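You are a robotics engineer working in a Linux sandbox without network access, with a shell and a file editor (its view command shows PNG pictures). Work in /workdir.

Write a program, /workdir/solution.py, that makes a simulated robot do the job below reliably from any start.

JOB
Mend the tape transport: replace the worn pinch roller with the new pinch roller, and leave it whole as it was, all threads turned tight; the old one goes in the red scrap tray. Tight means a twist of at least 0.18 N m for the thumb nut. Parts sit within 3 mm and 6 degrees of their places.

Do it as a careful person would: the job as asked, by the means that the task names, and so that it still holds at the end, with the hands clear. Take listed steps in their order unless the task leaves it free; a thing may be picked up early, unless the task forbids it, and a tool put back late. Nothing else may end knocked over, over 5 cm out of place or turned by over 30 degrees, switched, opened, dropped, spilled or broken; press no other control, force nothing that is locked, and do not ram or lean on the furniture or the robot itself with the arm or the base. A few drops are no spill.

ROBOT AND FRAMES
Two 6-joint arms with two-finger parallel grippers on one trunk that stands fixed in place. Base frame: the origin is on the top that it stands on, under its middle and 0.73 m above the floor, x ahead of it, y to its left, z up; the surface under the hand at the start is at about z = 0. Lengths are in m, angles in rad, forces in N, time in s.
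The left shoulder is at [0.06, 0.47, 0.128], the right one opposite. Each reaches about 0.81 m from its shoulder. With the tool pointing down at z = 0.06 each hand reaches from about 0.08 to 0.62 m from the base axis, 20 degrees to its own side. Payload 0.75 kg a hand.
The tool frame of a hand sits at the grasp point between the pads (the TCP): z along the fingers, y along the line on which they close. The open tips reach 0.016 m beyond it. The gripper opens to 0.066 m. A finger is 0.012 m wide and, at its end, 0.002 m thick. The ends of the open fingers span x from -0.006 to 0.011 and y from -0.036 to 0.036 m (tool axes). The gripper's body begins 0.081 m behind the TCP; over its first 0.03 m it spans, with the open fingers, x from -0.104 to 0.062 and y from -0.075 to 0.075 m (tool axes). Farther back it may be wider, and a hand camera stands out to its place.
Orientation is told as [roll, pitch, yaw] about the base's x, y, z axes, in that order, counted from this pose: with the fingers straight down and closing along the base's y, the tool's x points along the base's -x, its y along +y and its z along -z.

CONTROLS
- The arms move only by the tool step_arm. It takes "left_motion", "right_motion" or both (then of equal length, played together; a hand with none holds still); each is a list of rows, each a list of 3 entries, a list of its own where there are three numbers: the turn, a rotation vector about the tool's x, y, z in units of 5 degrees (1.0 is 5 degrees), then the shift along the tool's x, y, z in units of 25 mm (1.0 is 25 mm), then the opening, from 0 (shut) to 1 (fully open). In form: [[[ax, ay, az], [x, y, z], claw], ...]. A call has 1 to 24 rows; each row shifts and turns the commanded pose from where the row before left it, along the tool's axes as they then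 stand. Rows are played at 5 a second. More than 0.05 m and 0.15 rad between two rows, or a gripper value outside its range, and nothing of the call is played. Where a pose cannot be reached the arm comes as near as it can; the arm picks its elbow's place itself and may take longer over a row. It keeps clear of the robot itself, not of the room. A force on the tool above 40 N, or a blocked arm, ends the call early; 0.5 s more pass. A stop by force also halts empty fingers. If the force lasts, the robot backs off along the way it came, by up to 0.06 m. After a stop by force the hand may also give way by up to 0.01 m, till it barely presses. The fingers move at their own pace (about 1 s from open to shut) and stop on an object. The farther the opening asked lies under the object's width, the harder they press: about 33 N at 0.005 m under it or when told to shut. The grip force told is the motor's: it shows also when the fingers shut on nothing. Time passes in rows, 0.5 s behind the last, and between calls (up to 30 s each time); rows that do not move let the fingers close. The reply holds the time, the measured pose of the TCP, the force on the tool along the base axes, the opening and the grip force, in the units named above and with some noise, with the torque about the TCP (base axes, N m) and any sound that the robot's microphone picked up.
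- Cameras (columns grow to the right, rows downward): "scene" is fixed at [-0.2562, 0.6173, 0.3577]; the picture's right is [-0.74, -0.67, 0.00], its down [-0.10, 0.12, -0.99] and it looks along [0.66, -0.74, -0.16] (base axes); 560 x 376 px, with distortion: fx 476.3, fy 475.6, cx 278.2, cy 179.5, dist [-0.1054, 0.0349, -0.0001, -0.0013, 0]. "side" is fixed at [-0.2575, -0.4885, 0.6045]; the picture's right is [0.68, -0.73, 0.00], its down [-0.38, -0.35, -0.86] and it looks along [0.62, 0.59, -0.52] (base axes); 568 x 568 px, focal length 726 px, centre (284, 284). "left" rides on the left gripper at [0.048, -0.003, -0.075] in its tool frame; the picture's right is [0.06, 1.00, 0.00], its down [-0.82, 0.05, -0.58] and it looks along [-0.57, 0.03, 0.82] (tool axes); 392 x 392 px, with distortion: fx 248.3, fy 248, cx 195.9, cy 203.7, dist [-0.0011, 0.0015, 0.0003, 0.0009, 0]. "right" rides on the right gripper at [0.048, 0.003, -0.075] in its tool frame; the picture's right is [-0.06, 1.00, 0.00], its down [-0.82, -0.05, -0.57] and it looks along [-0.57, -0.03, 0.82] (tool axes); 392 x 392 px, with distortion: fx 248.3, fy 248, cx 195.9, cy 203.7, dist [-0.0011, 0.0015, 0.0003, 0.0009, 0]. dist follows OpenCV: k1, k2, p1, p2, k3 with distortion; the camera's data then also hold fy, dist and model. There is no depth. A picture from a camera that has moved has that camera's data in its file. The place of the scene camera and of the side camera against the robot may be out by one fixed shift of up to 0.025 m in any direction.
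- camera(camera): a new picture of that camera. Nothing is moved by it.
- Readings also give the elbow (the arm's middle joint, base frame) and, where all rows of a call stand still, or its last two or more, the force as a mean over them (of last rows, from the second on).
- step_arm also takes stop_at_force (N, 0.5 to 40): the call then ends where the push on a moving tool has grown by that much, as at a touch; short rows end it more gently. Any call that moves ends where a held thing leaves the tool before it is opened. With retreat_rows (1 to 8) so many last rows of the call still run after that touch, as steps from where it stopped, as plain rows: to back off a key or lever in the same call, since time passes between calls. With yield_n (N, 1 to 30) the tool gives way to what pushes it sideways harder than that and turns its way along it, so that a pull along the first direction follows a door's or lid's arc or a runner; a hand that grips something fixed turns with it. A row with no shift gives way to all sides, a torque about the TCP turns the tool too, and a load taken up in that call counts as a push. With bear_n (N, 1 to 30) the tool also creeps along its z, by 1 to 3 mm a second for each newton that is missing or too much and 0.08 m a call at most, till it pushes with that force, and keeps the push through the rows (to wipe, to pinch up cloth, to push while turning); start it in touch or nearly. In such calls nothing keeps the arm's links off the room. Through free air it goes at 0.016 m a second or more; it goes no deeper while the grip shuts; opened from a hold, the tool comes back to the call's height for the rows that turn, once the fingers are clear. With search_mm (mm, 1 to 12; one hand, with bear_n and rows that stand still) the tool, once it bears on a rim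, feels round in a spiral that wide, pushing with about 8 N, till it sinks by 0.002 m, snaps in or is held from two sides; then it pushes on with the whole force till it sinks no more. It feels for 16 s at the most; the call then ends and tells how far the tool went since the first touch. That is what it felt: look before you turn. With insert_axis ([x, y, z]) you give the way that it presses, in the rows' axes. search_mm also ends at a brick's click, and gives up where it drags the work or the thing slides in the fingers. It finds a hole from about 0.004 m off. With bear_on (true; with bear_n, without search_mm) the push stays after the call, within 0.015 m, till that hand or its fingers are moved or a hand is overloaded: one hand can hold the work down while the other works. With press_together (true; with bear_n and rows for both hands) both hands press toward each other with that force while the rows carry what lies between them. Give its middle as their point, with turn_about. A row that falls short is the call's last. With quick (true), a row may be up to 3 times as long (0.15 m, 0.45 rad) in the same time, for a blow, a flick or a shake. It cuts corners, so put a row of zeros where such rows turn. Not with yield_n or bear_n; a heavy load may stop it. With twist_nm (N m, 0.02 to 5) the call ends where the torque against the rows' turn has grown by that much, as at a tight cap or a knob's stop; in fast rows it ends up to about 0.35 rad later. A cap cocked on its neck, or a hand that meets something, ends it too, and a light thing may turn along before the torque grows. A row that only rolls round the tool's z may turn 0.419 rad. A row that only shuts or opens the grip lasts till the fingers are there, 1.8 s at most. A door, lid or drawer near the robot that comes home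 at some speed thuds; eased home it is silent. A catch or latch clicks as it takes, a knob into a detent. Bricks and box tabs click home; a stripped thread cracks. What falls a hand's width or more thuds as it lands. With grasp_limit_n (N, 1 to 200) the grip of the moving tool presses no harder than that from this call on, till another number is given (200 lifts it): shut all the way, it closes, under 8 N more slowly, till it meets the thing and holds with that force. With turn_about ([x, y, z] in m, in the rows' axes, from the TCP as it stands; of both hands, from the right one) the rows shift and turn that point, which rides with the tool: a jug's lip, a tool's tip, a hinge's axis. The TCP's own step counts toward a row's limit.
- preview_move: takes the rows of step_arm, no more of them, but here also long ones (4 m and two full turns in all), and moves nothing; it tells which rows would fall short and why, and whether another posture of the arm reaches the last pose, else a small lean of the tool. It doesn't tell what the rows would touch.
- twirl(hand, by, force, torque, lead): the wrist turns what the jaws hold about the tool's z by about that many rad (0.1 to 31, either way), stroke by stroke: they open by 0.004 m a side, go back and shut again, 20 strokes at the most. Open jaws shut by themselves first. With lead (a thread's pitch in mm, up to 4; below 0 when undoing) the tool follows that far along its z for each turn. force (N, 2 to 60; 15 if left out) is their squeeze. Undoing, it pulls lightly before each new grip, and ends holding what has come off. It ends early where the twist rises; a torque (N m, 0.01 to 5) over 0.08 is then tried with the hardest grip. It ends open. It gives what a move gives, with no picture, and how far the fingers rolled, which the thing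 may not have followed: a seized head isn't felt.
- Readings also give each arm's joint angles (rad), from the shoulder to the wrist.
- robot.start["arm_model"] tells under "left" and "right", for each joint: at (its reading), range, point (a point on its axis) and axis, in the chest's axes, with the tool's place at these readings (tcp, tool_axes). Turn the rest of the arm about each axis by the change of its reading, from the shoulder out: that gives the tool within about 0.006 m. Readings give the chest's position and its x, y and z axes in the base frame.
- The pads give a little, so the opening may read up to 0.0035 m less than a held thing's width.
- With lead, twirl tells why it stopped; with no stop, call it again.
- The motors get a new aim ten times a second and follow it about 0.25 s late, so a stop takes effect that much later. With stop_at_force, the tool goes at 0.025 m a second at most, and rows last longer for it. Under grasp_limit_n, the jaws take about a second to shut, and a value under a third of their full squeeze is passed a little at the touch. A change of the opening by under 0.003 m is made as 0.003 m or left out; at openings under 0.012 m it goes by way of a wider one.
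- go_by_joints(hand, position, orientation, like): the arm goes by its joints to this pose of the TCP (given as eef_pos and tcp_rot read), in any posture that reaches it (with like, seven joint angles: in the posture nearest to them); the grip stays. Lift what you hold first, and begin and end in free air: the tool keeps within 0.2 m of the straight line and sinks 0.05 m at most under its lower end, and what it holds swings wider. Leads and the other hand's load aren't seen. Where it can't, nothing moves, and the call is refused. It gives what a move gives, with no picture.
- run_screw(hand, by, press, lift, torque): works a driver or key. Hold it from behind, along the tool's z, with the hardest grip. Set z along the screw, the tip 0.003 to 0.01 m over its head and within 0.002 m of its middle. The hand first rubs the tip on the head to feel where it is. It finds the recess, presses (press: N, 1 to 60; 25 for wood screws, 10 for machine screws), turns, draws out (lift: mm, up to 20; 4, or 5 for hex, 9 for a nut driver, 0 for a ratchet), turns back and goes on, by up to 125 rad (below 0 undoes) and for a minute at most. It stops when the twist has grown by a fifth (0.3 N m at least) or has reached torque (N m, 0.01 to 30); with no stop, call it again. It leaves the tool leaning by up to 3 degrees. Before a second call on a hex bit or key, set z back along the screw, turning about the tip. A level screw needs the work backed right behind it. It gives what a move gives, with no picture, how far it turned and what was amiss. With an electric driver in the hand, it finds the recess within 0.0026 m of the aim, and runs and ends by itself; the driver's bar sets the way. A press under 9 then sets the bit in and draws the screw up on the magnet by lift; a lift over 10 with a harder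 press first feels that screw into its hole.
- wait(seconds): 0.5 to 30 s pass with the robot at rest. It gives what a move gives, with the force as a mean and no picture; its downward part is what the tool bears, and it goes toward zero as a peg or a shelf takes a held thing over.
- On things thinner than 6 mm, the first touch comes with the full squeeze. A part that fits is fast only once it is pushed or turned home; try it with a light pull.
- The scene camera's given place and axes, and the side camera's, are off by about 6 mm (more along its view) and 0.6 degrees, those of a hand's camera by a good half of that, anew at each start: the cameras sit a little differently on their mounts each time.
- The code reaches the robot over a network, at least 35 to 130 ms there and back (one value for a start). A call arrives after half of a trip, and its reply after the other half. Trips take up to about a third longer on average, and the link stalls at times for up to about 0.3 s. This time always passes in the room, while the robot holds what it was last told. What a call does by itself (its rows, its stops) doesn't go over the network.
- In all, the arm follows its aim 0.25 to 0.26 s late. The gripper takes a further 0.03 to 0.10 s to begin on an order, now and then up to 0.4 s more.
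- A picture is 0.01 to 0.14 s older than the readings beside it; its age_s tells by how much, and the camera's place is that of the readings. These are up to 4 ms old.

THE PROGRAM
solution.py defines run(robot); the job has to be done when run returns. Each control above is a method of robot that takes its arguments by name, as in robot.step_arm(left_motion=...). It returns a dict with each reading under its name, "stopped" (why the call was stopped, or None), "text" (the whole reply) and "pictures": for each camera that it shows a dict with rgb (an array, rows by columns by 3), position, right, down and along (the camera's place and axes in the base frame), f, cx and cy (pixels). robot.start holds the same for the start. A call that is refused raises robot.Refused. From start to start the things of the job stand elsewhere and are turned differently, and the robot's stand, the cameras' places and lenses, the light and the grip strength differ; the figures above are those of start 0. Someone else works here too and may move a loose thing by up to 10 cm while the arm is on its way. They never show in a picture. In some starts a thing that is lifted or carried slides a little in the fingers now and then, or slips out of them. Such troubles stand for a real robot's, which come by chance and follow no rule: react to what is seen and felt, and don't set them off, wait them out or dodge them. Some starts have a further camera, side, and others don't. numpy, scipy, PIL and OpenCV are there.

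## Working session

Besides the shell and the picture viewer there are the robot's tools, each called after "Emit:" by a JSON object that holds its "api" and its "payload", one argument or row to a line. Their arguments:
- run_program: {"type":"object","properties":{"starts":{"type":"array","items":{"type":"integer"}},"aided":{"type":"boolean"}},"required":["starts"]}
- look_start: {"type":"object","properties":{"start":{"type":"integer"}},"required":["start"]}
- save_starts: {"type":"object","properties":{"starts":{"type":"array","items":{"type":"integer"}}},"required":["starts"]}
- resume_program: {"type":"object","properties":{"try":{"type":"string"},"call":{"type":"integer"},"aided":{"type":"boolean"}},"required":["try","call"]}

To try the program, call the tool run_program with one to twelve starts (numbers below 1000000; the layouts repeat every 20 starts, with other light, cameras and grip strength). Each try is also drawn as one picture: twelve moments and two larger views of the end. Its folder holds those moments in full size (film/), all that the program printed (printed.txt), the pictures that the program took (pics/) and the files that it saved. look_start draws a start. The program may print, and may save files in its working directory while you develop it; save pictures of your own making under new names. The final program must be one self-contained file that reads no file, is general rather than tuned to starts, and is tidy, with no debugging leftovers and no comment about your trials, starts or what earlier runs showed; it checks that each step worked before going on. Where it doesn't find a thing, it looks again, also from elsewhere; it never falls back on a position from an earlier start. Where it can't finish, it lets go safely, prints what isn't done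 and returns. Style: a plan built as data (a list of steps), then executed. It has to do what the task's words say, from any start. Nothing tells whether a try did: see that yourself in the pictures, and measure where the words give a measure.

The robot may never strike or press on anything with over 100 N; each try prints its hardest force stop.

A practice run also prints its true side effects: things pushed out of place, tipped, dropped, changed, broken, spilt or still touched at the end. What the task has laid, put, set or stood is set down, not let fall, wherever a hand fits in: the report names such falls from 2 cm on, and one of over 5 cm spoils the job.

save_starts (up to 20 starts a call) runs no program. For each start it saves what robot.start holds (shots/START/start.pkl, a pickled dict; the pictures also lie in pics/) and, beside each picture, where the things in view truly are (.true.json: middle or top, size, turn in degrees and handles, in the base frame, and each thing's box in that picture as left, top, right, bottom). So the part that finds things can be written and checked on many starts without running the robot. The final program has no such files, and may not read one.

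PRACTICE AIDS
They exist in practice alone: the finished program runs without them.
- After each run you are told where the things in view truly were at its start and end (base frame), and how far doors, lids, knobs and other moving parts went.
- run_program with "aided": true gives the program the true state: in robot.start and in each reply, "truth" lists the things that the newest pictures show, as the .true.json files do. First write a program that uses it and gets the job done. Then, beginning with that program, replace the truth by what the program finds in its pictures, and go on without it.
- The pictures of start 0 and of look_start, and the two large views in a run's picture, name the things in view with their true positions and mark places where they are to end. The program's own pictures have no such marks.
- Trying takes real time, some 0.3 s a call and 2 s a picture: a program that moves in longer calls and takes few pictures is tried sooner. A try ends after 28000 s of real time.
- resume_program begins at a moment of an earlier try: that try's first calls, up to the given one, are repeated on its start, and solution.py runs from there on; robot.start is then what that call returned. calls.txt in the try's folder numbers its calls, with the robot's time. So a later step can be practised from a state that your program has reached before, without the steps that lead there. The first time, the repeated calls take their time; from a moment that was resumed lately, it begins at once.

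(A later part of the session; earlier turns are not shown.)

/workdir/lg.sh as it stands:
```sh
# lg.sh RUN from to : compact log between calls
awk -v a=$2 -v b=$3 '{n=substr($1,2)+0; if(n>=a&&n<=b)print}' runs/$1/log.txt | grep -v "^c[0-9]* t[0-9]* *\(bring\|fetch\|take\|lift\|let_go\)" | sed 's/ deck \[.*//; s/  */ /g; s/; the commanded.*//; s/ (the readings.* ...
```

Emit:
{"api": "run_program", "payload": {
  "starts": [61,62,63,64,65,67,71,73,76,77,78,79],
  "aided": true
}}

```text
start 61: the program ran to its end; ended at 1267 s after 891 calls; force stops 0; side effects: none; picture: runs/017_start61/film.png
truly, at the start (base frame, m): tape guide middle [0.335, 0.172, 0.063], turned -90.0 degrees; tape guide middle [0.335, 0.008, 0.063], turned -90.0 degrees; new pinch roller middle [0.23, -0.085, 0.017], turned -164.0 degrees; roller cap middle [0.321, 0.062, 0.07], turned -90.0 degrees; head shield middle [0.335, 0.09, 0.088], turned -90.0 degrees; cover spacer middle [0.335, 0.008, 0.092], turned -90.0 degrees; head cover middle [0.335, 0.09, 0.105], turned -90.0 degrees; thumb nut middle [0.335, 0.172, 0.118], turned -90.0 degrees; thumb nut middle [0.335, 0.008, 0.118], turned -90.0 degrees; worn pinch roller middle [0.321, 0.062, 0.056], turned -90.0 degrees; scrap top [0.43, -0.175, 0.013], turned -90.0 degrees; tape transport middle [0.335, 0.09, 0.066], turned -90.0 degrees; red scrap tray middle [0.43, -0.175, 0.02], turned -90.0 degrees; tape transport work board middle [0.335, 0.09, 0.005], turned -90.0 degrees; tape transport leaflet middle [0.605, 0.09, 0.133], turned -90.0 degrees; yellow choir t-shirt middle [0.28, -0.454, 0.033], its own corners (two of the hem, then the upper outer ends) [[0.214, -0.457, 0.002], [0.27, -0.459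, 0.001], [0.308, -0.553, 0.001], [0.222, -0.376, 0.006]], the middle of its top edge [0.362, -0.46, 0.002], 20% lying open
truly, at the end (base frame, m): tape guide middle [0.334, 0.172, 0.063], turned -90.0 degrees; tape guide middle [0.332, 0.008, 0.063], turned -90.0 degrees; new pinch roller middle [0.319, 0.062, 0.056], turned -156.0 degrees; roller cap middle [0.319, 0.062, 0.07], turned -98.0 degrees; head shield middle [0.332, 0.091, 0.088], turned -90.0 degrees; cover spacer middle [0.332, 0.008, 0.092], turned -91.0 degrees; head cover middle [0.333, 0.09, 0.105], turned -90.0 degrees; thumb nut middle [0.333, 0.172, 0.118], turned -104.0 degrees; thumb nut middle [0.332, 0.008, 0.118], turned -91.0 degrees; worn pinch roller middle [0.432, -0.177, 0.021], turned -93.0 degrees; scrap top [0.43, -0.176, 0.013], turned -90.0 degrees; yellow choir t-shirt middle [0.28, -0.454, 0.033], its own corners (two of the hem, then the upper outer ends) [[0.214, -0.457, 0.002], [0.27, -0.459, 0.001], [0.308, -0.553, 0.001], [0.222, -0.376, 0.006]], the middle of its top edge [0.362, -0.46, 0.002], 20% lying open; red scrap tray middle [0.43, -0.176, 0.02], turned -90.0 degrees; tape transport middle [0.333, 0.09, 0.066], turned -90.0 degrees; tape transport work board middle [0.335, 0.089, 0.005], turned -90.0 degrees; orange record cloth middle [0.278, 0.613, 0.02], its own corners [[0.265, 0.605, 0.001], [0.205, 0.541, 0.006], [0.345, 0.55, 0.001], [0.32, 0.688, 0.001]], 29% lying open
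put_on shield: the shield slipped out of the fingers
DONE

start 62: the program ran to its end; ended at 1204 s after 868 calls; force stops 0; side effects: none; picture: runs/017_start62/film.png
truly, at the start (base frame, m): tape guide middle [0.335, 0.122, 0.063], turned -90.0 degrees; tape guide middle [0.335, -0.042, 0.063], turned -90.0 degrees; new pinch roller middle [0.259, -0.247, 0.017], turned -58.0 degrees; roller cap middle [0.321, 0.012, 0.07], turned -90.0 degrees; head shield middle [0.335, 0.04, 0.088], turned -90.0 degrees; cover spacer middle [0.335, -0.042, 0.092], turned -90.0 degrees; head cover middle [0.335, 0.04, 0.105], turned -90.0 degrees; thumb nut middle [0.335, 0.122, 0.118], turned -90.0 degrees; thumb nut middle [0.335, -0.042, 0.118], turned -90.0 degrees; worn pinch roller middle [0.321, 0.012, 0.056], turned -90.0 degrees; scrap top [0.43, -0.225, 0.013], turned -90.0 degrees; tape transport middle [0.335, 0.04, 0.066], turned -90.0 degrees; tape transport work board middle [0.335, 0.04, 0.005], turned -90.0 degrees; red scrap tray middle [0.43, -0.225, 0.02], turned -90.0 degrees; tape transport leaflet middle [0.605, 0.04, 0.133], turned -90.0 degrees; yellow choir t-shirt middle [0.28, -0.504, 0.033], its own corners (two of the hem, then the upper outer ends) [[0.214, -0.507, 0.002], [0.27, -0.509, 0.001], [0.308, -0.603, 0.001], [0.222, -0.426, 0.006]], the middle of its top edge [0.362, -0.51, 0.002], 20% lying open
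truly, at the end (base frame, m): tape guide middle [0.332, 0.122, 0.063], turned -89.0 degrees; tape guide middle [0.333, -0.042, 0.063], turned -89.0 degrees; new pinch roller middle [0.319, 0.013, 0.056], turned -62.0 degrees; roller cap middle [0.319, 0.012, 0.07], turned -44.0 degrees; head shield middle [0.333, 0.04, 0.088], turned -90.0 degrees; cover spacer middle [0.334, -0.041, 0.092], turned -87.0 degrees; head cover middle [0.333, 0.041, 0.105], turned -90.0 degrees; thumb nut middle [0.332, 0.122, 0.118], turned -86.0 degrees; thumb nut middle [0.334, -0.042, 0.118], turned 144.0 degrees; worn pinch roller middle [0.432, -0.226, 0.021], turned -90.0 degrees; scrap top [0.43, -0.225, 0.013], turned -90.0 degrees; yellow choir t-shirt middle [0.28, -0.504, 0.033], its own corners (two of the hem, then the upper outer ends) [[0.214, -0.507, 0.002], [0.27, -0.509, 0.001], [0.308, -0.603, 0.001], [0.222, -0.426, 0.006]], the middle of its top edge [0.362, -0.51, 0.002], 20% lying open; red scrap tray middle [0.43, -0.225, 0.02], turned -90.0 degrees; orange record cloth middle [0.278, 0.563, 0.02], its own corners [[0.265, 0.555, 0.001], [0.205, 0.491, 0.006], [0.345, 0.5, 0.001], [0.32, 0.638, 0.001]], 29% lying open; tape transport middle [0.333, 0.04, 0.066], turned -89.0 degrees; tape transport work board middle [0.335, 0.04, 0.005], turned -90.0 degrees
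DONE

start 63: the program ran to its end; ended at 1090 s after 812 calls; force stops 0; side effects: none; picture: runs/017_start63/film.png
truly, at the start (base frame, m): tape guide middle [0.335, 0.172, 0.063], turned -90.0 degrees; tape guide middle [0.335, 0.008, 0.063], turned -90.0 degrees; new pinch roller middle [0.273, -0.177, 0.017], turned -34.0 degrees; roller cap middle [0.321, 0.062, 0.07], turned -90.0 degrees; head shield middle [0.335, 0.09, 0.088], turned -90.0 degrees; head cover middle [0.335, 0.09, 0.105], turned -90.0 degrees; thumb nut middle [0.335, 0.172, 0.118], turned -90.0 degrees; thumb nut middle [0.335, 0.008, 0.118], turned -90.0 degrees; worn pinch roller middle [0.321, 0.062, 0.056], turned -90.0 degrees; scrap top [0.43, -0.175, 0.013], turned -90.0 degrees; tape transport middle [0.335, 0.09, 0.066], turned -90.0 degrees; tape transport work board middle [0.335, 0.09, 0.005], turned -90.0 degrees; red scrap tray middle [0.43, -0.175, 0.02], turned -90.0 degrees; tape transport leaflet middle [0.605, 0.09, 0.133], turned -90.0 degrees; yellow choir t-shirt middle [0.28, -0.454, 0.033], its own corners (two of the hem, then the upper outer ends) [[0.214, -0.457, 0.002], [0.27, -0.459, 0.001], [0.308, -0.553, 0.001], [0.222, -0.376, 0.006]], the middle of its top edge [0.362, -0.46, 0.002], 20% lying open
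truly, at the end (base frame, m): tape guide middle [0.334, 0.171, 0.063], turned -90.0 degrees; tape guide middle [0.334, 0.007, 0.063], turned -90.0 degrees; new pinch roller middle [0.32, 0.061, 0.056], turned -39.0 degrees; roller cap middle [0.32, 0.061, 0.07], turned -91.0 degrees; head shield middle [0.333, 0.09, 0.088], turned -90.0 degrees; head cover middle [0.334, 0.09, 0.105], turned -90.0 degrees; thumb nut middle [0.334, 0.171, 0.118], turned -135.0 degrees; thumb nut middle [0.334, 0.007, 0.118], turned -93.0 degrees; worn pinch roller middle [0.431, -0.179, 0.021], turned -90.0 degrees; scrap top [0.43, -0.176, 0.013], turned -90.0 degrees; yellow choir t-shirt middle [0.28, -0.454, 0.033], its own corners (two of the hem, then the upper outer ends) [[0.214, -0.457, 0.002], [0.27, -0.459, 0.001], [0.308, -0.553, 0.001], [0.222, -0.376, 0.006]], the middle of its top edge [0.362, -0.46, 0.002], 20% lying open; tape transport middle [0.334, 0.089, 0.066], turned -90.0 degrees; red scrap tray middle [0.43, -0.176, 0.02], turned -90.0 degrees; tape transport work board middle [0.336, 0.089, 0.005], turned -90.0 degrees; orange record cloth middle [0.278, 0.613, 0.02], its own corners [[0.265, 0.605, 0.001], [0.205, 0.541, 0.006], [0.345, 0.55, 0.001], [0.32, 0.688, 0.001]], 29% lying open; tape transport leaflet middle [0.605, 0.09, 0.133], turned -90.0 degrees
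DONE

start 64: the program ran to its end; ended at 1176 s after 879 calls; force stops 0; side effects: none; picture: runs/017_start64/film.png
truly, at the start (base frame, m): tape guide middle [0.335, 0.008, 0.063], turned -90.0 degrees; new pinch roller middle [0.256, -0.208, 0.017], turned 140.0 degrees; roller cap middle [0.321, 0.062, 0.07], turned -90.0 degrees; head shield middle [0.335, 0.09, 0.088], turned -90.0 degrees; cover spacer middle [0.335, 0.008, 0.092], turned -90.0 degrees; head cover middle [0.335, 0.09, 0.105], turned -90.0 degrees; thumb nut middle [0.335, 0.172, 0.118], turned -90.0 degrees; thumb nut middle [0.335, 0.008, 0.118], turned -90.0 degrees; worn pinch roller middle [0.321, 0.062, 0.056], turned -90.0 degrees; scrap top [0.43, -0.175, 0.013], turned -90.0 degrees; tape transport middle [0.335, 0.09, 0.066], turned -90.0 degrees; tape transport work board middle [0.335, 0.09, 0.005], turned -90.0 degrees; red scrap tray middle [0.43, -0.175, 0.02], turned -90.0 degrees; tape transport leaflet middle [0.605, 0.09, 0.133], turned -90.0 degrees
truly, at the end (base frame, m): tape guide middle [0.331, 0.009, 0.063], turned -91.0 degrees; new pinch roller middle [0.318, 0.063, 0.056], turned 137.0 degrees; roller cap middle [0.318, 0.063, 0.07], turned -103.0 degrees; head shield middle [0.333, 0.091, 0.088], turned -91.0 degrees; cover spacer middle [0.331, 0.009, 0.092], turned -118.0 degrees; head cover middle [0.332, 0.091, 0.105], turned -90.0 degrees; thumb nut middle [0.333, 0.173, 0.118], turned -104.0 degrees; thumb nut middle [0.331, 0.009, 0.118], turned 179.0 degrees; worn pinch roller middle [0.43, -0.175, 0.021], turned -91.0 degrees; scrap top [0.43, -0.175, 0.013], turned -90.0 degrees; yellow choir t-shirt middle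 [0.28, -0.454, 0.033], its own corners (two of the hem, then the upper outer ends) [[0.214, -0.457, 0.002], [0.27, -0.459, 0.001], [0.308, -0.553, 0.001], [0.222, -0.376, 0.006]], the middle of its top edge [0.362, -0.46, 0.002], 20% lying open; red scrap tray middle [0.43, -0.175, 0.02], turned -90.0 degrees; tape transport middle [0.332, 0.091, 0.066], turned -91.0 degrees; tape transport work board middle [0.335, 0.09, 0.005], turned -90.0 degrees; orange record cloth middle [0.278, 0.613, 0.02], its own corners [[0.265, 0.605, 0.001], [0.205, 0.541, 0.006], [0.345, 0.55, 0.001], [0.32, 0.688, 0.001]], 29% lying open; tape transport leaflet middle [0.605, 0.09, 0.133], turned -90.0 degrees
DONE

start 65: the program ran to its end; ended at 1084 s after 815 calls; force stops 0; side effects: none; picture: runs/017_start65/film.png
truly, at the start (base frame, m): tape guide middle [0.335, 0.272, 0.063], turned -90.0 degrees; tape guide middle [0.335, 0.108, 0.063], turned -90.0 degrees; new pinch roller middle [0.238, -0.05, 0.017], turned -107.0 degrees; roller cap middle [0.321, 0.162, 0.07], turned -90.0 degrees; head shield middle [0.335, 0.19, 0.088], turned -90.0 degrees; cover spacer middle [0.335, 0.272, 0.092], turned -90.0 degrees; head cover middle [0.335, 0.19, 0.105], turned -90.0 degrees; thumb nut middle [0.335, 0.272, 0.118], turned -90.0 degrees; thumb nut middle [0.335, 0.108, 0.118], turned -90.0 degrees; worn pinch roller middle [0.321, 0.162, 0.056], turned -90.0 degrees; scrap top [0.348, -0.033, 0.013], turned -131.0 degrees; yellow choir t-shirt middle [0.28, -0.354, 0.033], its own corners (two of the hem, then the upper outer ends) [[0.214, -0.357, 0.002], [0.271, -0.359, 0.001], [0.308, -0.452, 0.001], [0.223, -0.276, 0.006]], the middle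 of its top edge [0.362, -0.36, 0.002], 20% lying open; tape transport middle [0.335, 0.19, 0.066], turned -90.0 degrees; tape transport work board middle [0.335, 0.19, 0.005], turned -90.0 degrees; plywood locker door middle [0.339, -0.835, 0.325], turned to 0.0 degrees (shut 0.0, open 85.0); tape transport leaflet middle [0.605, 0.19, 0.133], turned -90.0 degrees
truly, at the end (base frame, m): tape guide middle [0.331, 0.273, 0.063], turned -90.0 degrees; tape guide middle [0.331, 0.109, 0.063], turned -90.0 degrees; new pinch roller middle [0.317, 0.163, 0.056], turned -107.0 degrees; roller cap middle [0.317, 0.163, 0.07], turned -91.0 degrees; head shield middle [0.331, 0.192, 0.088], turned -90.0 degrees; cover spacer middle [0.33, 0.274, 0.092], turned -89.0 degrees; head cover middle [0.331, 0.192, 0.105], turned -90.0 degrees; thumb nut middle [0.331, 0.273, 0.118], turned -104.0 degrees; thumb nut middle [0.331, 0.109, 0.118], turned 37.0 degrees; worn pinch roller middle [0.35, -0.035, 0.021], turned -85.0 degrees; scrap top [0.348, -0.034, 0.013], turned -131.0 degrees; yellow choir t-shirt middle [0.28, -0.354, 0.033], its own corners (two of the hem, then the upper outer ends) [[0.214, -0.357, 0.002], [0.271, -0.359, 0.001], [0.308, -0.452, 0.001], [0.223, -0.276, 0.006]], the middle of its top edge [0.362, -0.36, 0.002], 20% lying open; tape transport middle [0.331, 0.191, 0.066], turned -90.0 degrees; tape transport work board middle [0.335, 0.189, 0.005], turned -90.0 degrees; red scrap tray middle [0.348, -0.034, 0.02], turned -131.0 degrees; tape transport leaflet middle [0.605, 0.19, 0.133], turned -90.0 degrees
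truly, parts that move: plywood locker door turns from 0 (shut) to 85 (open) degrees: 0 at the start, 0 to 0 on the way, 0 at the end
put_on cover: the cover is not where it was
DONE

start 67: the program ran to its end; ended at 1296 s after 977 calls; force stops 0; side effects: none; picture: runs/017_start67/film.png
truly, at the start (base frame, m): tape guide middle [0.335, 0.172, 0.063], turned -90.0 degrees; tape guide middle [0.335, 0.008, 0.063], turned -90.0 degrees; new pinch roller middle [0.166, -0.161, 0.014], turned 75.0 degrees; roller cap middle [0.321, 0.062, 0.07], turned -90.0 degrees; head shield middle [0.335, 0.09, 0.088], turned -90.0 degrees; head cover middle [0.335, 0.09, 0.105], turned -90.0 degrees; thumb nut middle [0.335, 0.172, 0.118], turned -90.0 degrees; thumb nut middle [0.335, 0.008, 0.118], turned -90.0 degrees; worn pinch roller middle [0.321, 0.062, 0.056], turned -90.0 degrees; scrap top [0.314, -0.156, 0.013], turned -127.0 degrees; tape transport middle [0.335, 0.09, 0.066], turned -90.0 degrees; red scrap tray middle [0.314, -0.156, 0.02], turned -127.0 degrees; tape transport work board middle [0.335, 0.09, 0.005], turned -90.0 degrees; tape transport leaflet middle [0.605, 0.09, 0.133], turned -90.0 degrees; yellow choir t-shirt middle [0.28, -0.454, 0.033], its own corners (two of the hem, then the upper outer ends) [[0.214, -0.457, 0.002], [0.271, -0.459, 0.001], [0.308, -0.552, 0.001], [0.223, -0.376, 0.006]], the middle of its top edge [0.362, -0.46, 0.002], 20% lying open
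truly, at the end (base frame, m): tape guide middle [0.335, 0.171, 0.063], turned -89.0 degrees; tape guide middle [0.336, 0.007, 0.063], turned -90.0 degrees; new pinch roller middle [0.322, 0.06, 0.056], turned 75.0 degrees; roller cap middle [0.322, 0.061, 0.07], turned -90.0 degrees; head shield middle [0.335, 0.089, 0.088], turned -90.0 degrees; head cover middle [0.336, 0.088, 0.105], turned -89.0 degrees; thumb nut middle [0.335, 0.171, 0.118], turned -91.0 degrees; thumb nut middle [0.336, 0.007, 0.118], turned -106.0 degrees; worn pinch roller middle [0.315, -0.159, 0.021], turned -82.0 degrees; scrap top [0.315, -0.157, 0.013], turned -127.0 degrees; yellow choir t-shirt middle [0.28, -0.454, 0.033], its own corners (two of the hem, then the upper outer ends) [[0.214, -0.457, 0.002], [0.271, -0.459, 0.001], [0.308, -0.552, 0.001], [0.223, -0.376, 0.006]], the middle of its top edge [0.362, -0.46, 0.002], 20% lying open; red scrap tray middle [0.315, -0.157, 0.02], turned -127.0 degrees; tape transport middle [0.336, 0.089, 0.066], turned -90.0 degrees; tape transport work board middle [0.336, 0.089, 0.005], turned -90.0 degrees; orange record cloth middle [0.278, 0.613, 0.02], its own corners [[0.265, 0.605, 0.001], [0.205, 0.541, 0.006], [0.345, 0.55, 0.001], [0.32, 0.688, 0.001]], 29% lying open; tape transport leaflet middle [0.605, 0.09, 0.133], turned -90.0 degrees
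DONE

start 71: the program ran to its end; ended at 1080 s after 738 calls; force stops 0; side effects: none; picture: runs/017_start71/film.png
truly, at the start (base frame, m): tape guide middle [0.335, 0.272, 0.063], turned -90.0 degrees; tape guide middle [0.335, 0.108, 0.063], turned -90.0 degrees; new pinch roller middle [0.138, -0.001, 0.008], turned 106.0 degrees; roller cap middle [0.321, 0.162, 0.07], turned -90.0 degrees; head shield middle [0.335, 0.19, 0.088], turned -90.0 degrees; head cover middle [0.335, 0.19, 0.105], turned -90.0 degrees; thumb nut middle [0.335, 0.272, 0.118], turned -90.0 degrees; thumb nut middle [0.335, 0.108, 0.118], turned -90.0 degrees; worn pinch roller middle [0.321, 0.162, 0.056], turned -90.0 degrees; scrap top [0.43, -0.075, 0.013], turned -90.0 degrees; yellow choir t-shirt middle [0.28, -0.354, 0.033], its own corners (two of the hem, then the upper outer ends) [[0.214, -0.357, 0.002], [0.271, -0.359, 0.001], [0.308, -0.452, 0.001], [0.223, -0.276, 0.006]], the middle of its top edge [0.362, -0.36, 0.002], 20% lying open; tape transport middle [0.335, 0.19, 0.066], turned -90.0 degrees; tape transport work board middle [0.335, 0.19, 0.005], turned -90.0 degrees; plywood locker door middle [0.339, -0.835, 0.325], turned to 0.0 degrees (shut 0.0, open 85.0); tape transport leaflet middle [0.605, 0.19, 0.133], turned -90.0 degrees; orange record cloth middle [0.278, 0.713, 0.02], its own corners [[0.265, 0.705, 0.001], [0.205, 0.641, 0.006], [0.345, 0.65, 0.001], [0.32, 0.788, 0.001]], 29% lying open
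truly, at the end (base frame, m): tape guide middle [0.336, 0.271, 0.063], turned -90.0 degrees; tape guide middle [0.335, 0.107, 0.063], turned -90.0 degrees; new pinch roller middle [0.322, 0.161, 0.056], turned 108.0 degrees; roller cap middle [0.322, 0.161, 0.07], turned -97.0 degrees; head shield middle [0.336, 0.19, 0.088], turned -90.0 degrees; head cover middle [0.336, 0.189, 0.105], turned -90.0 degrees; thumb nut middle [0.336, 0.271, 0.118], turned -101.0 degrees; thumb nut middle [0.335, 0.107, 0.118], turned -132.0 degrees; worn pinch roller middle [0.431, -0.078, 0.021], turned -92.0 degrees; scrap top [0.432, -0.074, 0.013], turned -90.0 degrees; yellow choir t-shirt middle [0.28, -0.354, 0.033], its own corners (two of the hem, then the upper outer ends) [[0.214, -0.357, 0.002], [0.271, -0.359, 0.001], [0.308, -0.452, 0.001], [0.223, -0.276, 0.006]], the middle of its top edge [0.362, -0.36, 0.002], 20% lying open; tape transport middle [0.336, 0.189, 0.066], turned -90.0 degrees; tape transport work board middle [0.336, 0.189, 0.005], turned -90.0 degrees; red scrap tray middle [0.432, -0.074, 0.02], turned -90.0 degrees; tape transport leaflet middle [0.605, 0.19, 0.133], turned -90.0 degrees; orange record cloth middle [0.278, 0.713, 0.02], its own corners [[0.265, 0.705, 0.001], [0.205, 0.641, 0.006], [0.345, 0.65, 0.001], [0.32, 0.788, 0.001]], 29% lying open
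truly, parts that move: plywood locker door turns from 0 (shut) to 85 (open) degrees: 0 at the start, 0 to 0 on the way, 0 at the end
DONE

start 73: the program ran to its end; ended at 1082 s after 751 calls; force stops 1, the hardest at 40 N; side effects: none; picture: runs/017_start73/film.png
truly, at the start (base frame, m): tape guide middle [0.335, 0.172, 0.063], turned -90.0 degrees; tape guide middle [0.335, 0.008, 0.063], turned -90.0 degrees; new pinch roller middle [0.141, -0.127, 0.008], turned 67.0 degrees; roller cap middle [0.321, 0.062, 0.07], turned -90.0 degrees; head shield middle [0.335, 0.09, 0.088], turned -90.0 degrees; head cover middle [0.335, 0.09, 0.105], turned -90.0 degrees; thumb nut middle [0.335, 0.172, 0.118], turned -90.0 degrees; thumb nut middle [0.335, 0.008, 0.118], turned -90.0 degrees; worn pinch roller middle [0.321, 0.062, 0.056], turned -90.0 degrees; scrap top [0.286, -0.186, 0.013], turned -91.0 degrees; tape transport middle [0.335, 0.09, 0.066], turned -90.0 degrees; red scrap tray middle [0.286, -0.186, 0.02], turned -91.0 degrees; tape transport work board middle [0.335, 0.09, 0.005], turned -90.0 degrees; tape transport leaflet middle [0.605, 0.052, 0.133], turned -90.0 degrees; yellow choir t-shirt middle [0.28, -0.454, 0.033], its own corners (two of the hem, then the upper outer ends) [[0.214, -0.457, 0.002], [0.27, -0.459, 0.001], [0.308, -0.553, 0.001], [0.222, -0.376, 0.006]], the middle of its top edge [0.362, -0.46, 0.002], 20% lying open
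truly, at the end (base frame, m): tape guide middle [0.333, 0.171, 0.063], turned -90.0 degrees; tape guide middle [0.334, 0.007, 0.063], turned -90.0 degrees; new pinch roller middle [0.32, 0.062, 0.056], turned 37.0 degrees; roller cap middle [0.32, 0.061, 0.07], turned -102.0 degrees; head shield middle [0.334, 0.089, 0.088], turned -89.0 degrees; head cover middle [0.334, 0.089, 0.105], turned -90.0 degrees; thumb nut middle [0.333, 0.172, 0.118], turned -86.0 degrees; thumb nut middle [0.334, 0.008, 0.118], turned -101.0 degrees; worn pinch roller middle [0.286, -0.186, 0.021], turned -98.0 degrees; scrap top [0.286, -0.187, 0.013], turned -91.0 degrees; yellow choir t-shirt middle [0.28, -0.454, 0.033], its own corners (two of the hem, then the upper outer ends) [[0.214, -0.457, 0.002], [0.27, -0.459, 0.001], [0.308, -0.553, 0.001], [0.222, -0.376, 0.006]], the middle of its top edge [0.362, -0.46, 0.002], 20% lying open; red scrap tray middle [0.286, -0.187, 0.02], turned -91.0 degrees; tape transport middle [0.334, 0.09, 0.066], turned -90.0 degrees; tape transport work board middle [0.335, 0.089, 0.005], turned -90.0 degrees
put_on new roller: the new roller is not where it was
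DONE

start 76: the program ran to its end; ended at 1268 s after 850 calls; force stops 0; side effects: none; picture: runs/017_start76/film.png
truly, at the start (base frame, m): tape guide middle [0.335, 0.172, 0.063], turned -90.0 degrees; tape guide middle [0.335, 0.008, 0.063], turned -90.0 degrees; new pinch roller middle [0.211, -0.123, 0.017], turned -77.0 degrees; roller cap middle [0.321, 0.062, 0.07], turned -90.0 degrees; head shield middle [0.335, 0.09, 0.088], turned -90.0 degrees; head cover middle [0.335, 0.09, 0.105], turned -90.0 degrees; thumb nut middle [0.335, 0.172, 0.118], turned -90.0 degrees; thumb nut middle [0.335, 0.008, 0.118], turned -90.0 degrees; worn pinch roller middle [0.321, 0.062, 0.056], turned -90.0 degrees; scrap top [0.352, -0.13, 0.013], turned 31.0 degrees; red scrap tray middle [0.352, -0.13, 0.02], turned 31.0 degrees; tape transport middle [0.335, 0.09, 0.066], turned -90.0 degrees; tape transport work board middle [0.335, 0.09, 0.005], turned -90.0 degrees; tape transport leaflet middle [0.605, 0.09, 0.133], turned -90.0 degrees
truly, at the end (base frame, m): tape guide middle [0.332, 0.174, 0.063], turned -90.0 degrees; tape guide middle [0.331, 0.01, 0.063], turned -90.0 degrees; new pinch roller middle [0.317, 0.064, 0.056], turned -75.0 degrees; roller cap middle [0.317, 0.064, 0.07], turned -102.0 degrees; head shield middle [0.332, 0.092, 0.088], turned -91.0 degrees; head cover middle [0.331, 0.091, 0.105], turned -91.0 degrees; thumb nut middle [0.332, 0.174, 0.118], turned -89.0 degrees; thumb nut middle [0.331, 0.01, 0.118], turned -44.0 degrees; worn pinch roller middle [0.354, -0.129, 0.021], turned -104.0 degrees; scrap top [0.352, -0.13, 0.013], turned 31.0 degrees; yellow choir t-shirt middle [0.28, -0.454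, 0.033], its own corners (two of the hem, then the upper outer ends) [[0.214, -0.457, 0.002], [0.27, -0.459, 0.001], [0.308, -0.553, 0.001], [0.222, -0.376, 0.006]], the middle of its top edge [0.362, -0.46, 0.002], 20% lying open; red scrap tray middle [0.352, -0.13, 0.02], turned 31.0 degrees; tape transport middle [0.331, 0.092, 0.066], turned -90.0 degrees; tape transport work board middle [0.335, 0.09, 0.005], turned -90.0 degrees; orange record cloth middle [0.278, 0.613, 0.02], its own corners [[0.265, 0.605, 0.001], [0.205, 0.541, 0.006], [0.345, 0.55, 0.001], [0.32, 0.688, 0.001]], 29% lying open; tape transport leaflet middle [0.605, 0.09, 0.133], turned -90.0 degrees
lay_aside right nut: the right nut slipped out of the fingers
DONE

start 77: the program ran to its end; ended at 1167 s after 869 calls; force stops 0; side effects: none; picture: runs/017_start77/film.png
truly, at the start (base frame, m): tape guide middle [0.335, 0.172, 0.063], turned -90.0 degrees; tape guide middle [0.335, 0.008, 0.063], turned -90.0 degrees; new pinch roller middle [0.268, -0.105, 0.017], turned -17.0 degrees; roller cap middle [0.321, 0.062, 0.07], turned -90.0 degrees; head shield middle [0.335, 0.09, 0.088], turned -90.0 degrees; cover spacer middle [0.335, 0.008, 0.092], turned -90.0 degrees; head cover middle [0.335, 0.09, 0.105], turned -90.0 degrees; thumb nut middle [0.335, 0.172, 0.118], turned -90.0 degrees; thumb nut middle [0.335, 0.008, 0.118], turned -90.0 degrees; worn pinch roller middle [0.321, 0.062, 0.056], turned -90.0 degrees; scrap top [0.43, -0.175, 0.013], turned -90.0 degrees; red scrap tray middle [0.43, -0.175, 0.02], turned -90.0 degrees; tape transport middle [0.335, 0.09, 0.066], turned -90.0 degrees; tape transport work board middle [0.335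, 0.09, 0.005], turned -90.0 degrees; tape transport leaflet middle [0.605, 0.09, 0.133], turned -90.0 degrees; yellow choir t-shirt middle [0.28, -0.454, 0.033], its own corners (two of the hem, then the upper outer ends) [[0.214, -0.457, 0.002], [0.27, -0.459, 0.001], [0.308, -0.553, 0.001], [0.222, -0.376, 0.006]], the middle of its top edge [0.362, -0.46, 0.002], 20% lying open
truly, at the end (base frame, m): tape guide middle [0.333, 0.172, 0.063], turned -89.0 degrees; tape guide middle [0.335, 0.008, 0.063], turned -89.0 degrees; new pinch roller middle [0.32, 0.061, 0.056], turned -14.0 degrees; roller cap middle [0.32, 0.062, 0.07], turned -89.0 degrees; head shield middle [0.335, 0.09, 0.088], turned -89.0 degrees; cover spacer middle [0.335, 0.007, 0.092], turned -89.0 degrees; head cover middle [0.334, 0.089, 0.105], turned -89.0 degrees; thumb nut middle [0.333, 0.172, 0.118], turned -134.0 degrees; thumb nut middle [0.335, 0.008, 0.118], turned -56.0 degrees; worn pinch roller middle [0.432, -0.177, 0.021], turned -90.0 degrees; scrap top [0.43, -0.176, 0.013], turned -90.0 degrees; yellow choir t-shirt middle [0.28, -0.454, 0.033], its own corners (two of the hem, then the upper outer ends) [[0.214, -0.457, 0.002], [0.27, -0.459, 0.001], [0.308, -0.553, 0.001], [0.222, -0.376, 0.006]], the middle of its top edge [0.362, -0.46, 0.002], 20% lying open; red scrap tray middle [0.43, -0.176, 0.02], turned -90.0 degrees; tape transport middle [0.334, 0.09, 0.066], turned -89.0 degrees; tape transport work board middle [0.336, 0.089, 0.005], turned -90.0 degrees; orange record cloth middle [0.278, 0.613, 0.02], its own corners [[0.265, 0.605, 0.001], [0.205, 0.541, 0.006], [0.345, 0.55, 0.001], [0.32, 0.688, 0.001]], 29% lying open
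DONE

start 78: the program ran to its end; ended at 1162 s after 809 calls; force stops 0; side effects: none; picture: runs/017_start78/film.png
truly, at the start (base frame, m): tape guide middle [0.335, 0.122, 0.063], turned -90.0 degrees; tape guide middle [0.335, -0.042, 0.063], turned -90.0 degrees; new pinch roller middle [0.166, -0.184, 0.014], turned -12.0 degrees; roller cap middle [0.321, 0.012, 0.07], turned -90.0 degrees; head shield middle [0.335, 0.04, 0.088], turned -90.0 degrees; cover spacer middle [0.335, -0.042, 0.092], turned -90.0 degrees; head cover middle [0.335, 0.04, 0.105], turned -90.0 degrees; thumb nut middle [0.335, 0.122, 0.118], turned -90.0 degrees; thumb nut middle [0.335, -0.042, 0.118], turned -90.0 degrees; worn pinch roller middle [0.321, 0.012, 0.056], turned -90.0 degrees; scrap top [0.293, -0.203, 0.013], turned -1.0 degrees; tape transport middle [0.335, 0.04, 0.066], turned -90.0 degrees; tape transport work board middle [0.335, 0.04, 0.005], turned -90.0 degrees; red scrap tray middle [0.293, -0.203, 0.02], turned -1.0 degrees; tape transport leaflet middle [0.605, 0.04, 0.133], turned -90.0 degrees
truly, at the end (base frame, m): tape guide middle [0.333, 0.123, 0.063], turned -90.0 degrees; tape guide middle [0.333, -0.041, 0.063], turned -90.0 degrees; new pinch roller middle [0.319, 0.013, 0.056], turned -12.0 degrees; roller cap middle [0.319, 0.013, 0.07], turned -87.0 degrees; head shield middle [0.333, 0.041, 0.088], turned -90.0 degrees; cover spacer middle [0.333, -0.041, 0.092], turned -113.0 degrees; head cover middle [0.334, 0.04, 0.105], turned -90.0 degrees; thumb nut middle [0.333, 0.123, 0.118], turned -85.0 degrees; thumb nut middle [0.333, -0.041, 0.118], turned 152.0 degrees; worn pinch roller middle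 [0.292, -0.204, 0.021], turned -82.0 degrees; scrap top [0.293, -0.203, 0.013], turned -1.0 degrees; red scrap tray middle [0.293, -0.203, 0.02], turned -1.0 degrees; yellow choir t-shirt middle [0.28, -0.504, 0.033], its own corners (two of the hem, then the upper outer ends) [[0.214, -0.507, 0.002], [0.27, -0.509, 0.001], [0.308, -0.603, 0.001], [0.222, -0.426, 0.006]], the middle of its top edge [0.362, -0.51, 0.002], 20% lying open; orange record cloth middle [0.278, 0.563, 0.02], its own corners [[0.265, 0.555, 0.001], [0.205, 0.491, 0.006], [0.345, 0.5, 0.001], [0.32, 0.638, 0.001]], 29% lying open; tape transport middle [0.333, 0.041, 0.066], turned -90.0 degrees; tape transport work board middle [0.335, 0.04, 0.005], turned -90.0 degrees
DONE

start 79: the program ran to its end; ended at 1666 s after 735 calls; force stops 0; side effects: none; picture: runs/017_start79/film.png
truly, at the start (base frame, m): tape guide middle [0.335, 0.172, 0.063], turned -90.0 degrees; tape guide middle [0.335, 0.008, 0.063], turned -90.0 degrees; new pinch roller middle [0.117, -0.1, 0.008], turned -142.0 degrees; roller cap middle [0.321, 0.062, 0.07], turned -90.0 degrees; head shield middle [0.335, 0.09, 0.088], turned -90.0 degrees; cover spacer middle [0.335, 0.172, 0.092], turned -90.0 degrees; head cover middle [0.335, 0.09, 0.105], turned -90.0 degrees; thumb nut middle [0.335, 0.172, 0.118], turned -90.0 degrees; thumb nut middle [0.335, 0.008, 0.118], turned -90.0 degrees; worn pinch roller middle [0.321, 0.062, 0.056], turned -90.0 degrees; scrap top [0.43, -0.175, 0.013], turned -90.0 degrees; tape transport middle [0.335, 0.09, 0.066], turned -90.0 degrees; tape transport work board middle [0.335, 0.09, 0.005], turned -90.0 degrees; red scrap tray middle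 [0.43, -0.175, 0.02], turned -90.0 degrees; tape transport leaflet middle [0.606, 0.094, 0.133], turned -90.0 degrees
truly, at the end (base frame, m): tape guide middle [0.335, 0.172, 0.063], turned -86.0 degrees; tape guide middle [0.335, 0.008, 0.063], turned -90.0 degrees; new pinch roller middle [0.321, 0.062, 0.056], turned -142.0 degrees; roller cap middle [0.321, 0.062, 0.07], turned -92.0 degrees; head shield middle [0.374, 0.241, 0.041], turned -91.0 degrees; cover spacer middle [0.207, 0.171, 0.016], turned -90.0 degrees; cover spacer middle [0.207, 0.119, 0.016], turned -90.0 degrees; head cover middle [0.349, 0.375, 0.015], turned 0.0 degrees; thumb nut middle [0.208, 0.229, 0.016], turned -104.0 degrees; thumb nut middle [0.205, 0.288, 0.016], turned -75.0 degrees; worn pinch roller middle [0.431, -0.176, 0.021], turned -91.0 degrees; scrap top [0.43, -0.175, 0.013], turned -90.0 degrees; yellow choir t-shirt middle [0.28, -0.454, 0.033], its own corners (two of the hem, then the upper outer ends) [[0.214, -0.457, 0.002], [0.27, -0.459, 0.001], [0.308, -0.553, 0.001], [0.222, -0.376, 0.006]], the middle of its top edge [0.362, -0.46, 0.002], 20% lying open; red scrap tray middle [0.43, -0.175, 0.02], turned -90.0 degrees; tape transport middle [0.335, 0.09, 0.066], turned -90.0 degrees; tape transport work board middle [0.335, 0.09, 0.005], turned -90.0 degrees
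put_on shield: the shield slipped out of the fingers
put_on shield: the shield is not to be found
put_on shield: the shield is not to be found
put_on shield: the shield is not to be found
put_on shield: the fingers missed the shield
put_on shield: the fingers missed the shield
FAILED at 17
```

```bash
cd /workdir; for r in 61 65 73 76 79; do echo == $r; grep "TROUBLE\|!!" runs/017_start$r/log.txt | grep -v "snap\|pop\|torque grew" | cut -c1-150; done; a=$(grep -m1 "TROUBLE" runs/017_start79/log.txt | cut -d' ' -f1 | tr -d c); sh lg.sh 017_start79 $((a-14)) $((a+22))
```

```text
== 61
c503 t733       !! stopped in row 8 (left hand): the held thing left the tool; the commanded pose is now the measured one
c503 t733      TROUBLE the shield slipped out of the fingers
== 65
c469 t656      TROUBLE the cover is not where it was
== 73
c297 t465      TROUBLE the new roller is not where it was
c706 t1018    !! stopped in row 2 (left hand): the force on the tool passed its limit at 40 N (the readings are from after the stop); the commanded po
== 76
c138 t252     !! stopped in row 10 (left hand): the held thing left the tool; the commanded pose is now the measured one
c138 t252    TROUBLE the right nut slipped out of the fingers
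== 79
c377 t580    !! stopped in row 18 (left hand): the held thing left the tool; the commanded pose is now the measured one
c377 t580   TROUBLE the shield slipped out of the fingers
c460 t834    TROUBLE the shield is not to be found
c555 t1108    TROUBLE the shield is not to be found
c632 t1386    TROUBLE the shield is not to be found
c715 t1634      TROUBLE the fingers missed the shield
c734 t1661      TROUBLE the fingers missed the shield
c363 look r sup 1.00 b14 d0/0 tool [ 102.2 -264.8 73.4] w-0.68
c363 refit worn roller sup 0.97/96 [ 431.9 -183.3 13.1] up 1.00 board (431 -176 foot 13 yaw -91 tilt 0)
c363 === STEP 17 put_on shield
c363 spot shield .
c363 look_closely L shield
c366 look l sup 0.86 b18 d14/19 tool [ 10.8 186.3 80.4] w0.51
c366 refit shield sup 0.99/110 [357. 272.8 9.8] up 1.00 board (349 279 foot 9 yaw 0 tilt 0)
c366 surround L shield
c368 look l sup 1.00 b5 d9/9 tool [ 15.7 191.3 50.2] w0.50
c368 refit shield sup 0.99/72 [356.9 272.7 10. ] up 1.00 board (349 279 foot 9 yaw 0 tilt 0)
c372 look l sup 1.00 b4 d7/7 tool [ 16. 187.8 33.1] w0.51
c373 close_on L shield
c374 touch tool [ 15.5 189.4 31.8] F 1.7 -1.6 5.1 open 7.4
c376 look l sup 1.00 b2 d10/10 tool [ 14.8 190.7 53.9] w0.50
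c376 held shield sup 0.96/53 local [ 1.4 -0.1 22.3] tilt 0.3 at [ 13.2 190.8 31.6] 0.8 open 7.4 (349 281 foot 31 yaw 0 tilt 0)
c376 enter L shield
c377 !! stopped in row 18: the held thing left the tool
c377 write_off shield
c377 TROUBLE the shield slipped out of the fingers
c377 recover .
c378 touch tool [ 5.5 63.4 180.3] F -0.9 2.8 -1.8 open 12.0
c380 look l sup 0.64 b16 d154/251 tool [ 5.7 63.8 189.5] w-0.29
c380 spot shield
c380 look_closely L shield
c382 look l sup 0.74 b31 d285/397 tool [ 5.2 65.5 117.3] w-0.29
c382 plausible shield 0 [(0.0, 0), (0.0, 0), (0.0, 0)]
c385 look l sup 0.70 b35 d172/262 tool [ -7. 31.3 168.7] w2.04
c385 plausible shield 0 [(0.57, 55), (0.48, 45), (0.46, 43)]
c387 look l sup 0.70 b22 d252/370 tool [-34.3 68.8 199.6] w0.75
c387 plausible shield 0 [(0.62, 49), (0.54, 37), (0.0, 0)]
c389 look l sup 0.80 b67 d248/328 tool [-13.3 12.7 270.6] w2.09
c389 plausible shield 0 [(0.52, 47), (0.51, 49), (0.49, 39)]
c391 look l sup 0.80 b63 d400/516 tool [-22.7 105.5 239.4] w-0.24
c391 plausible shield 0 [(0.51, 65), (0.45, 40), (0.41, 36)]
c393 look l sup 0.82 b33 d320/398 tool [ 51.8 79.2 239.5] w-2.20
c393 plausible shield 0 [(0.55, 35), (0.57, 50), (0.49, 44)]
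c397 look r sup 0.91 b90 d524/583 tool [-133.6 -269.7 165.7] w0.07
c397 plausible shield 0 [(0.56, 113), (0.21, 11), (0.33, 50)]
c399 look r sup 0.95 b59 d46/52 tool [-134.8 -237.2 200.2] w-1.25
c399 plausible shield 0 [(0.0, 0), (0.3, 35), (0.33, 50)]
```

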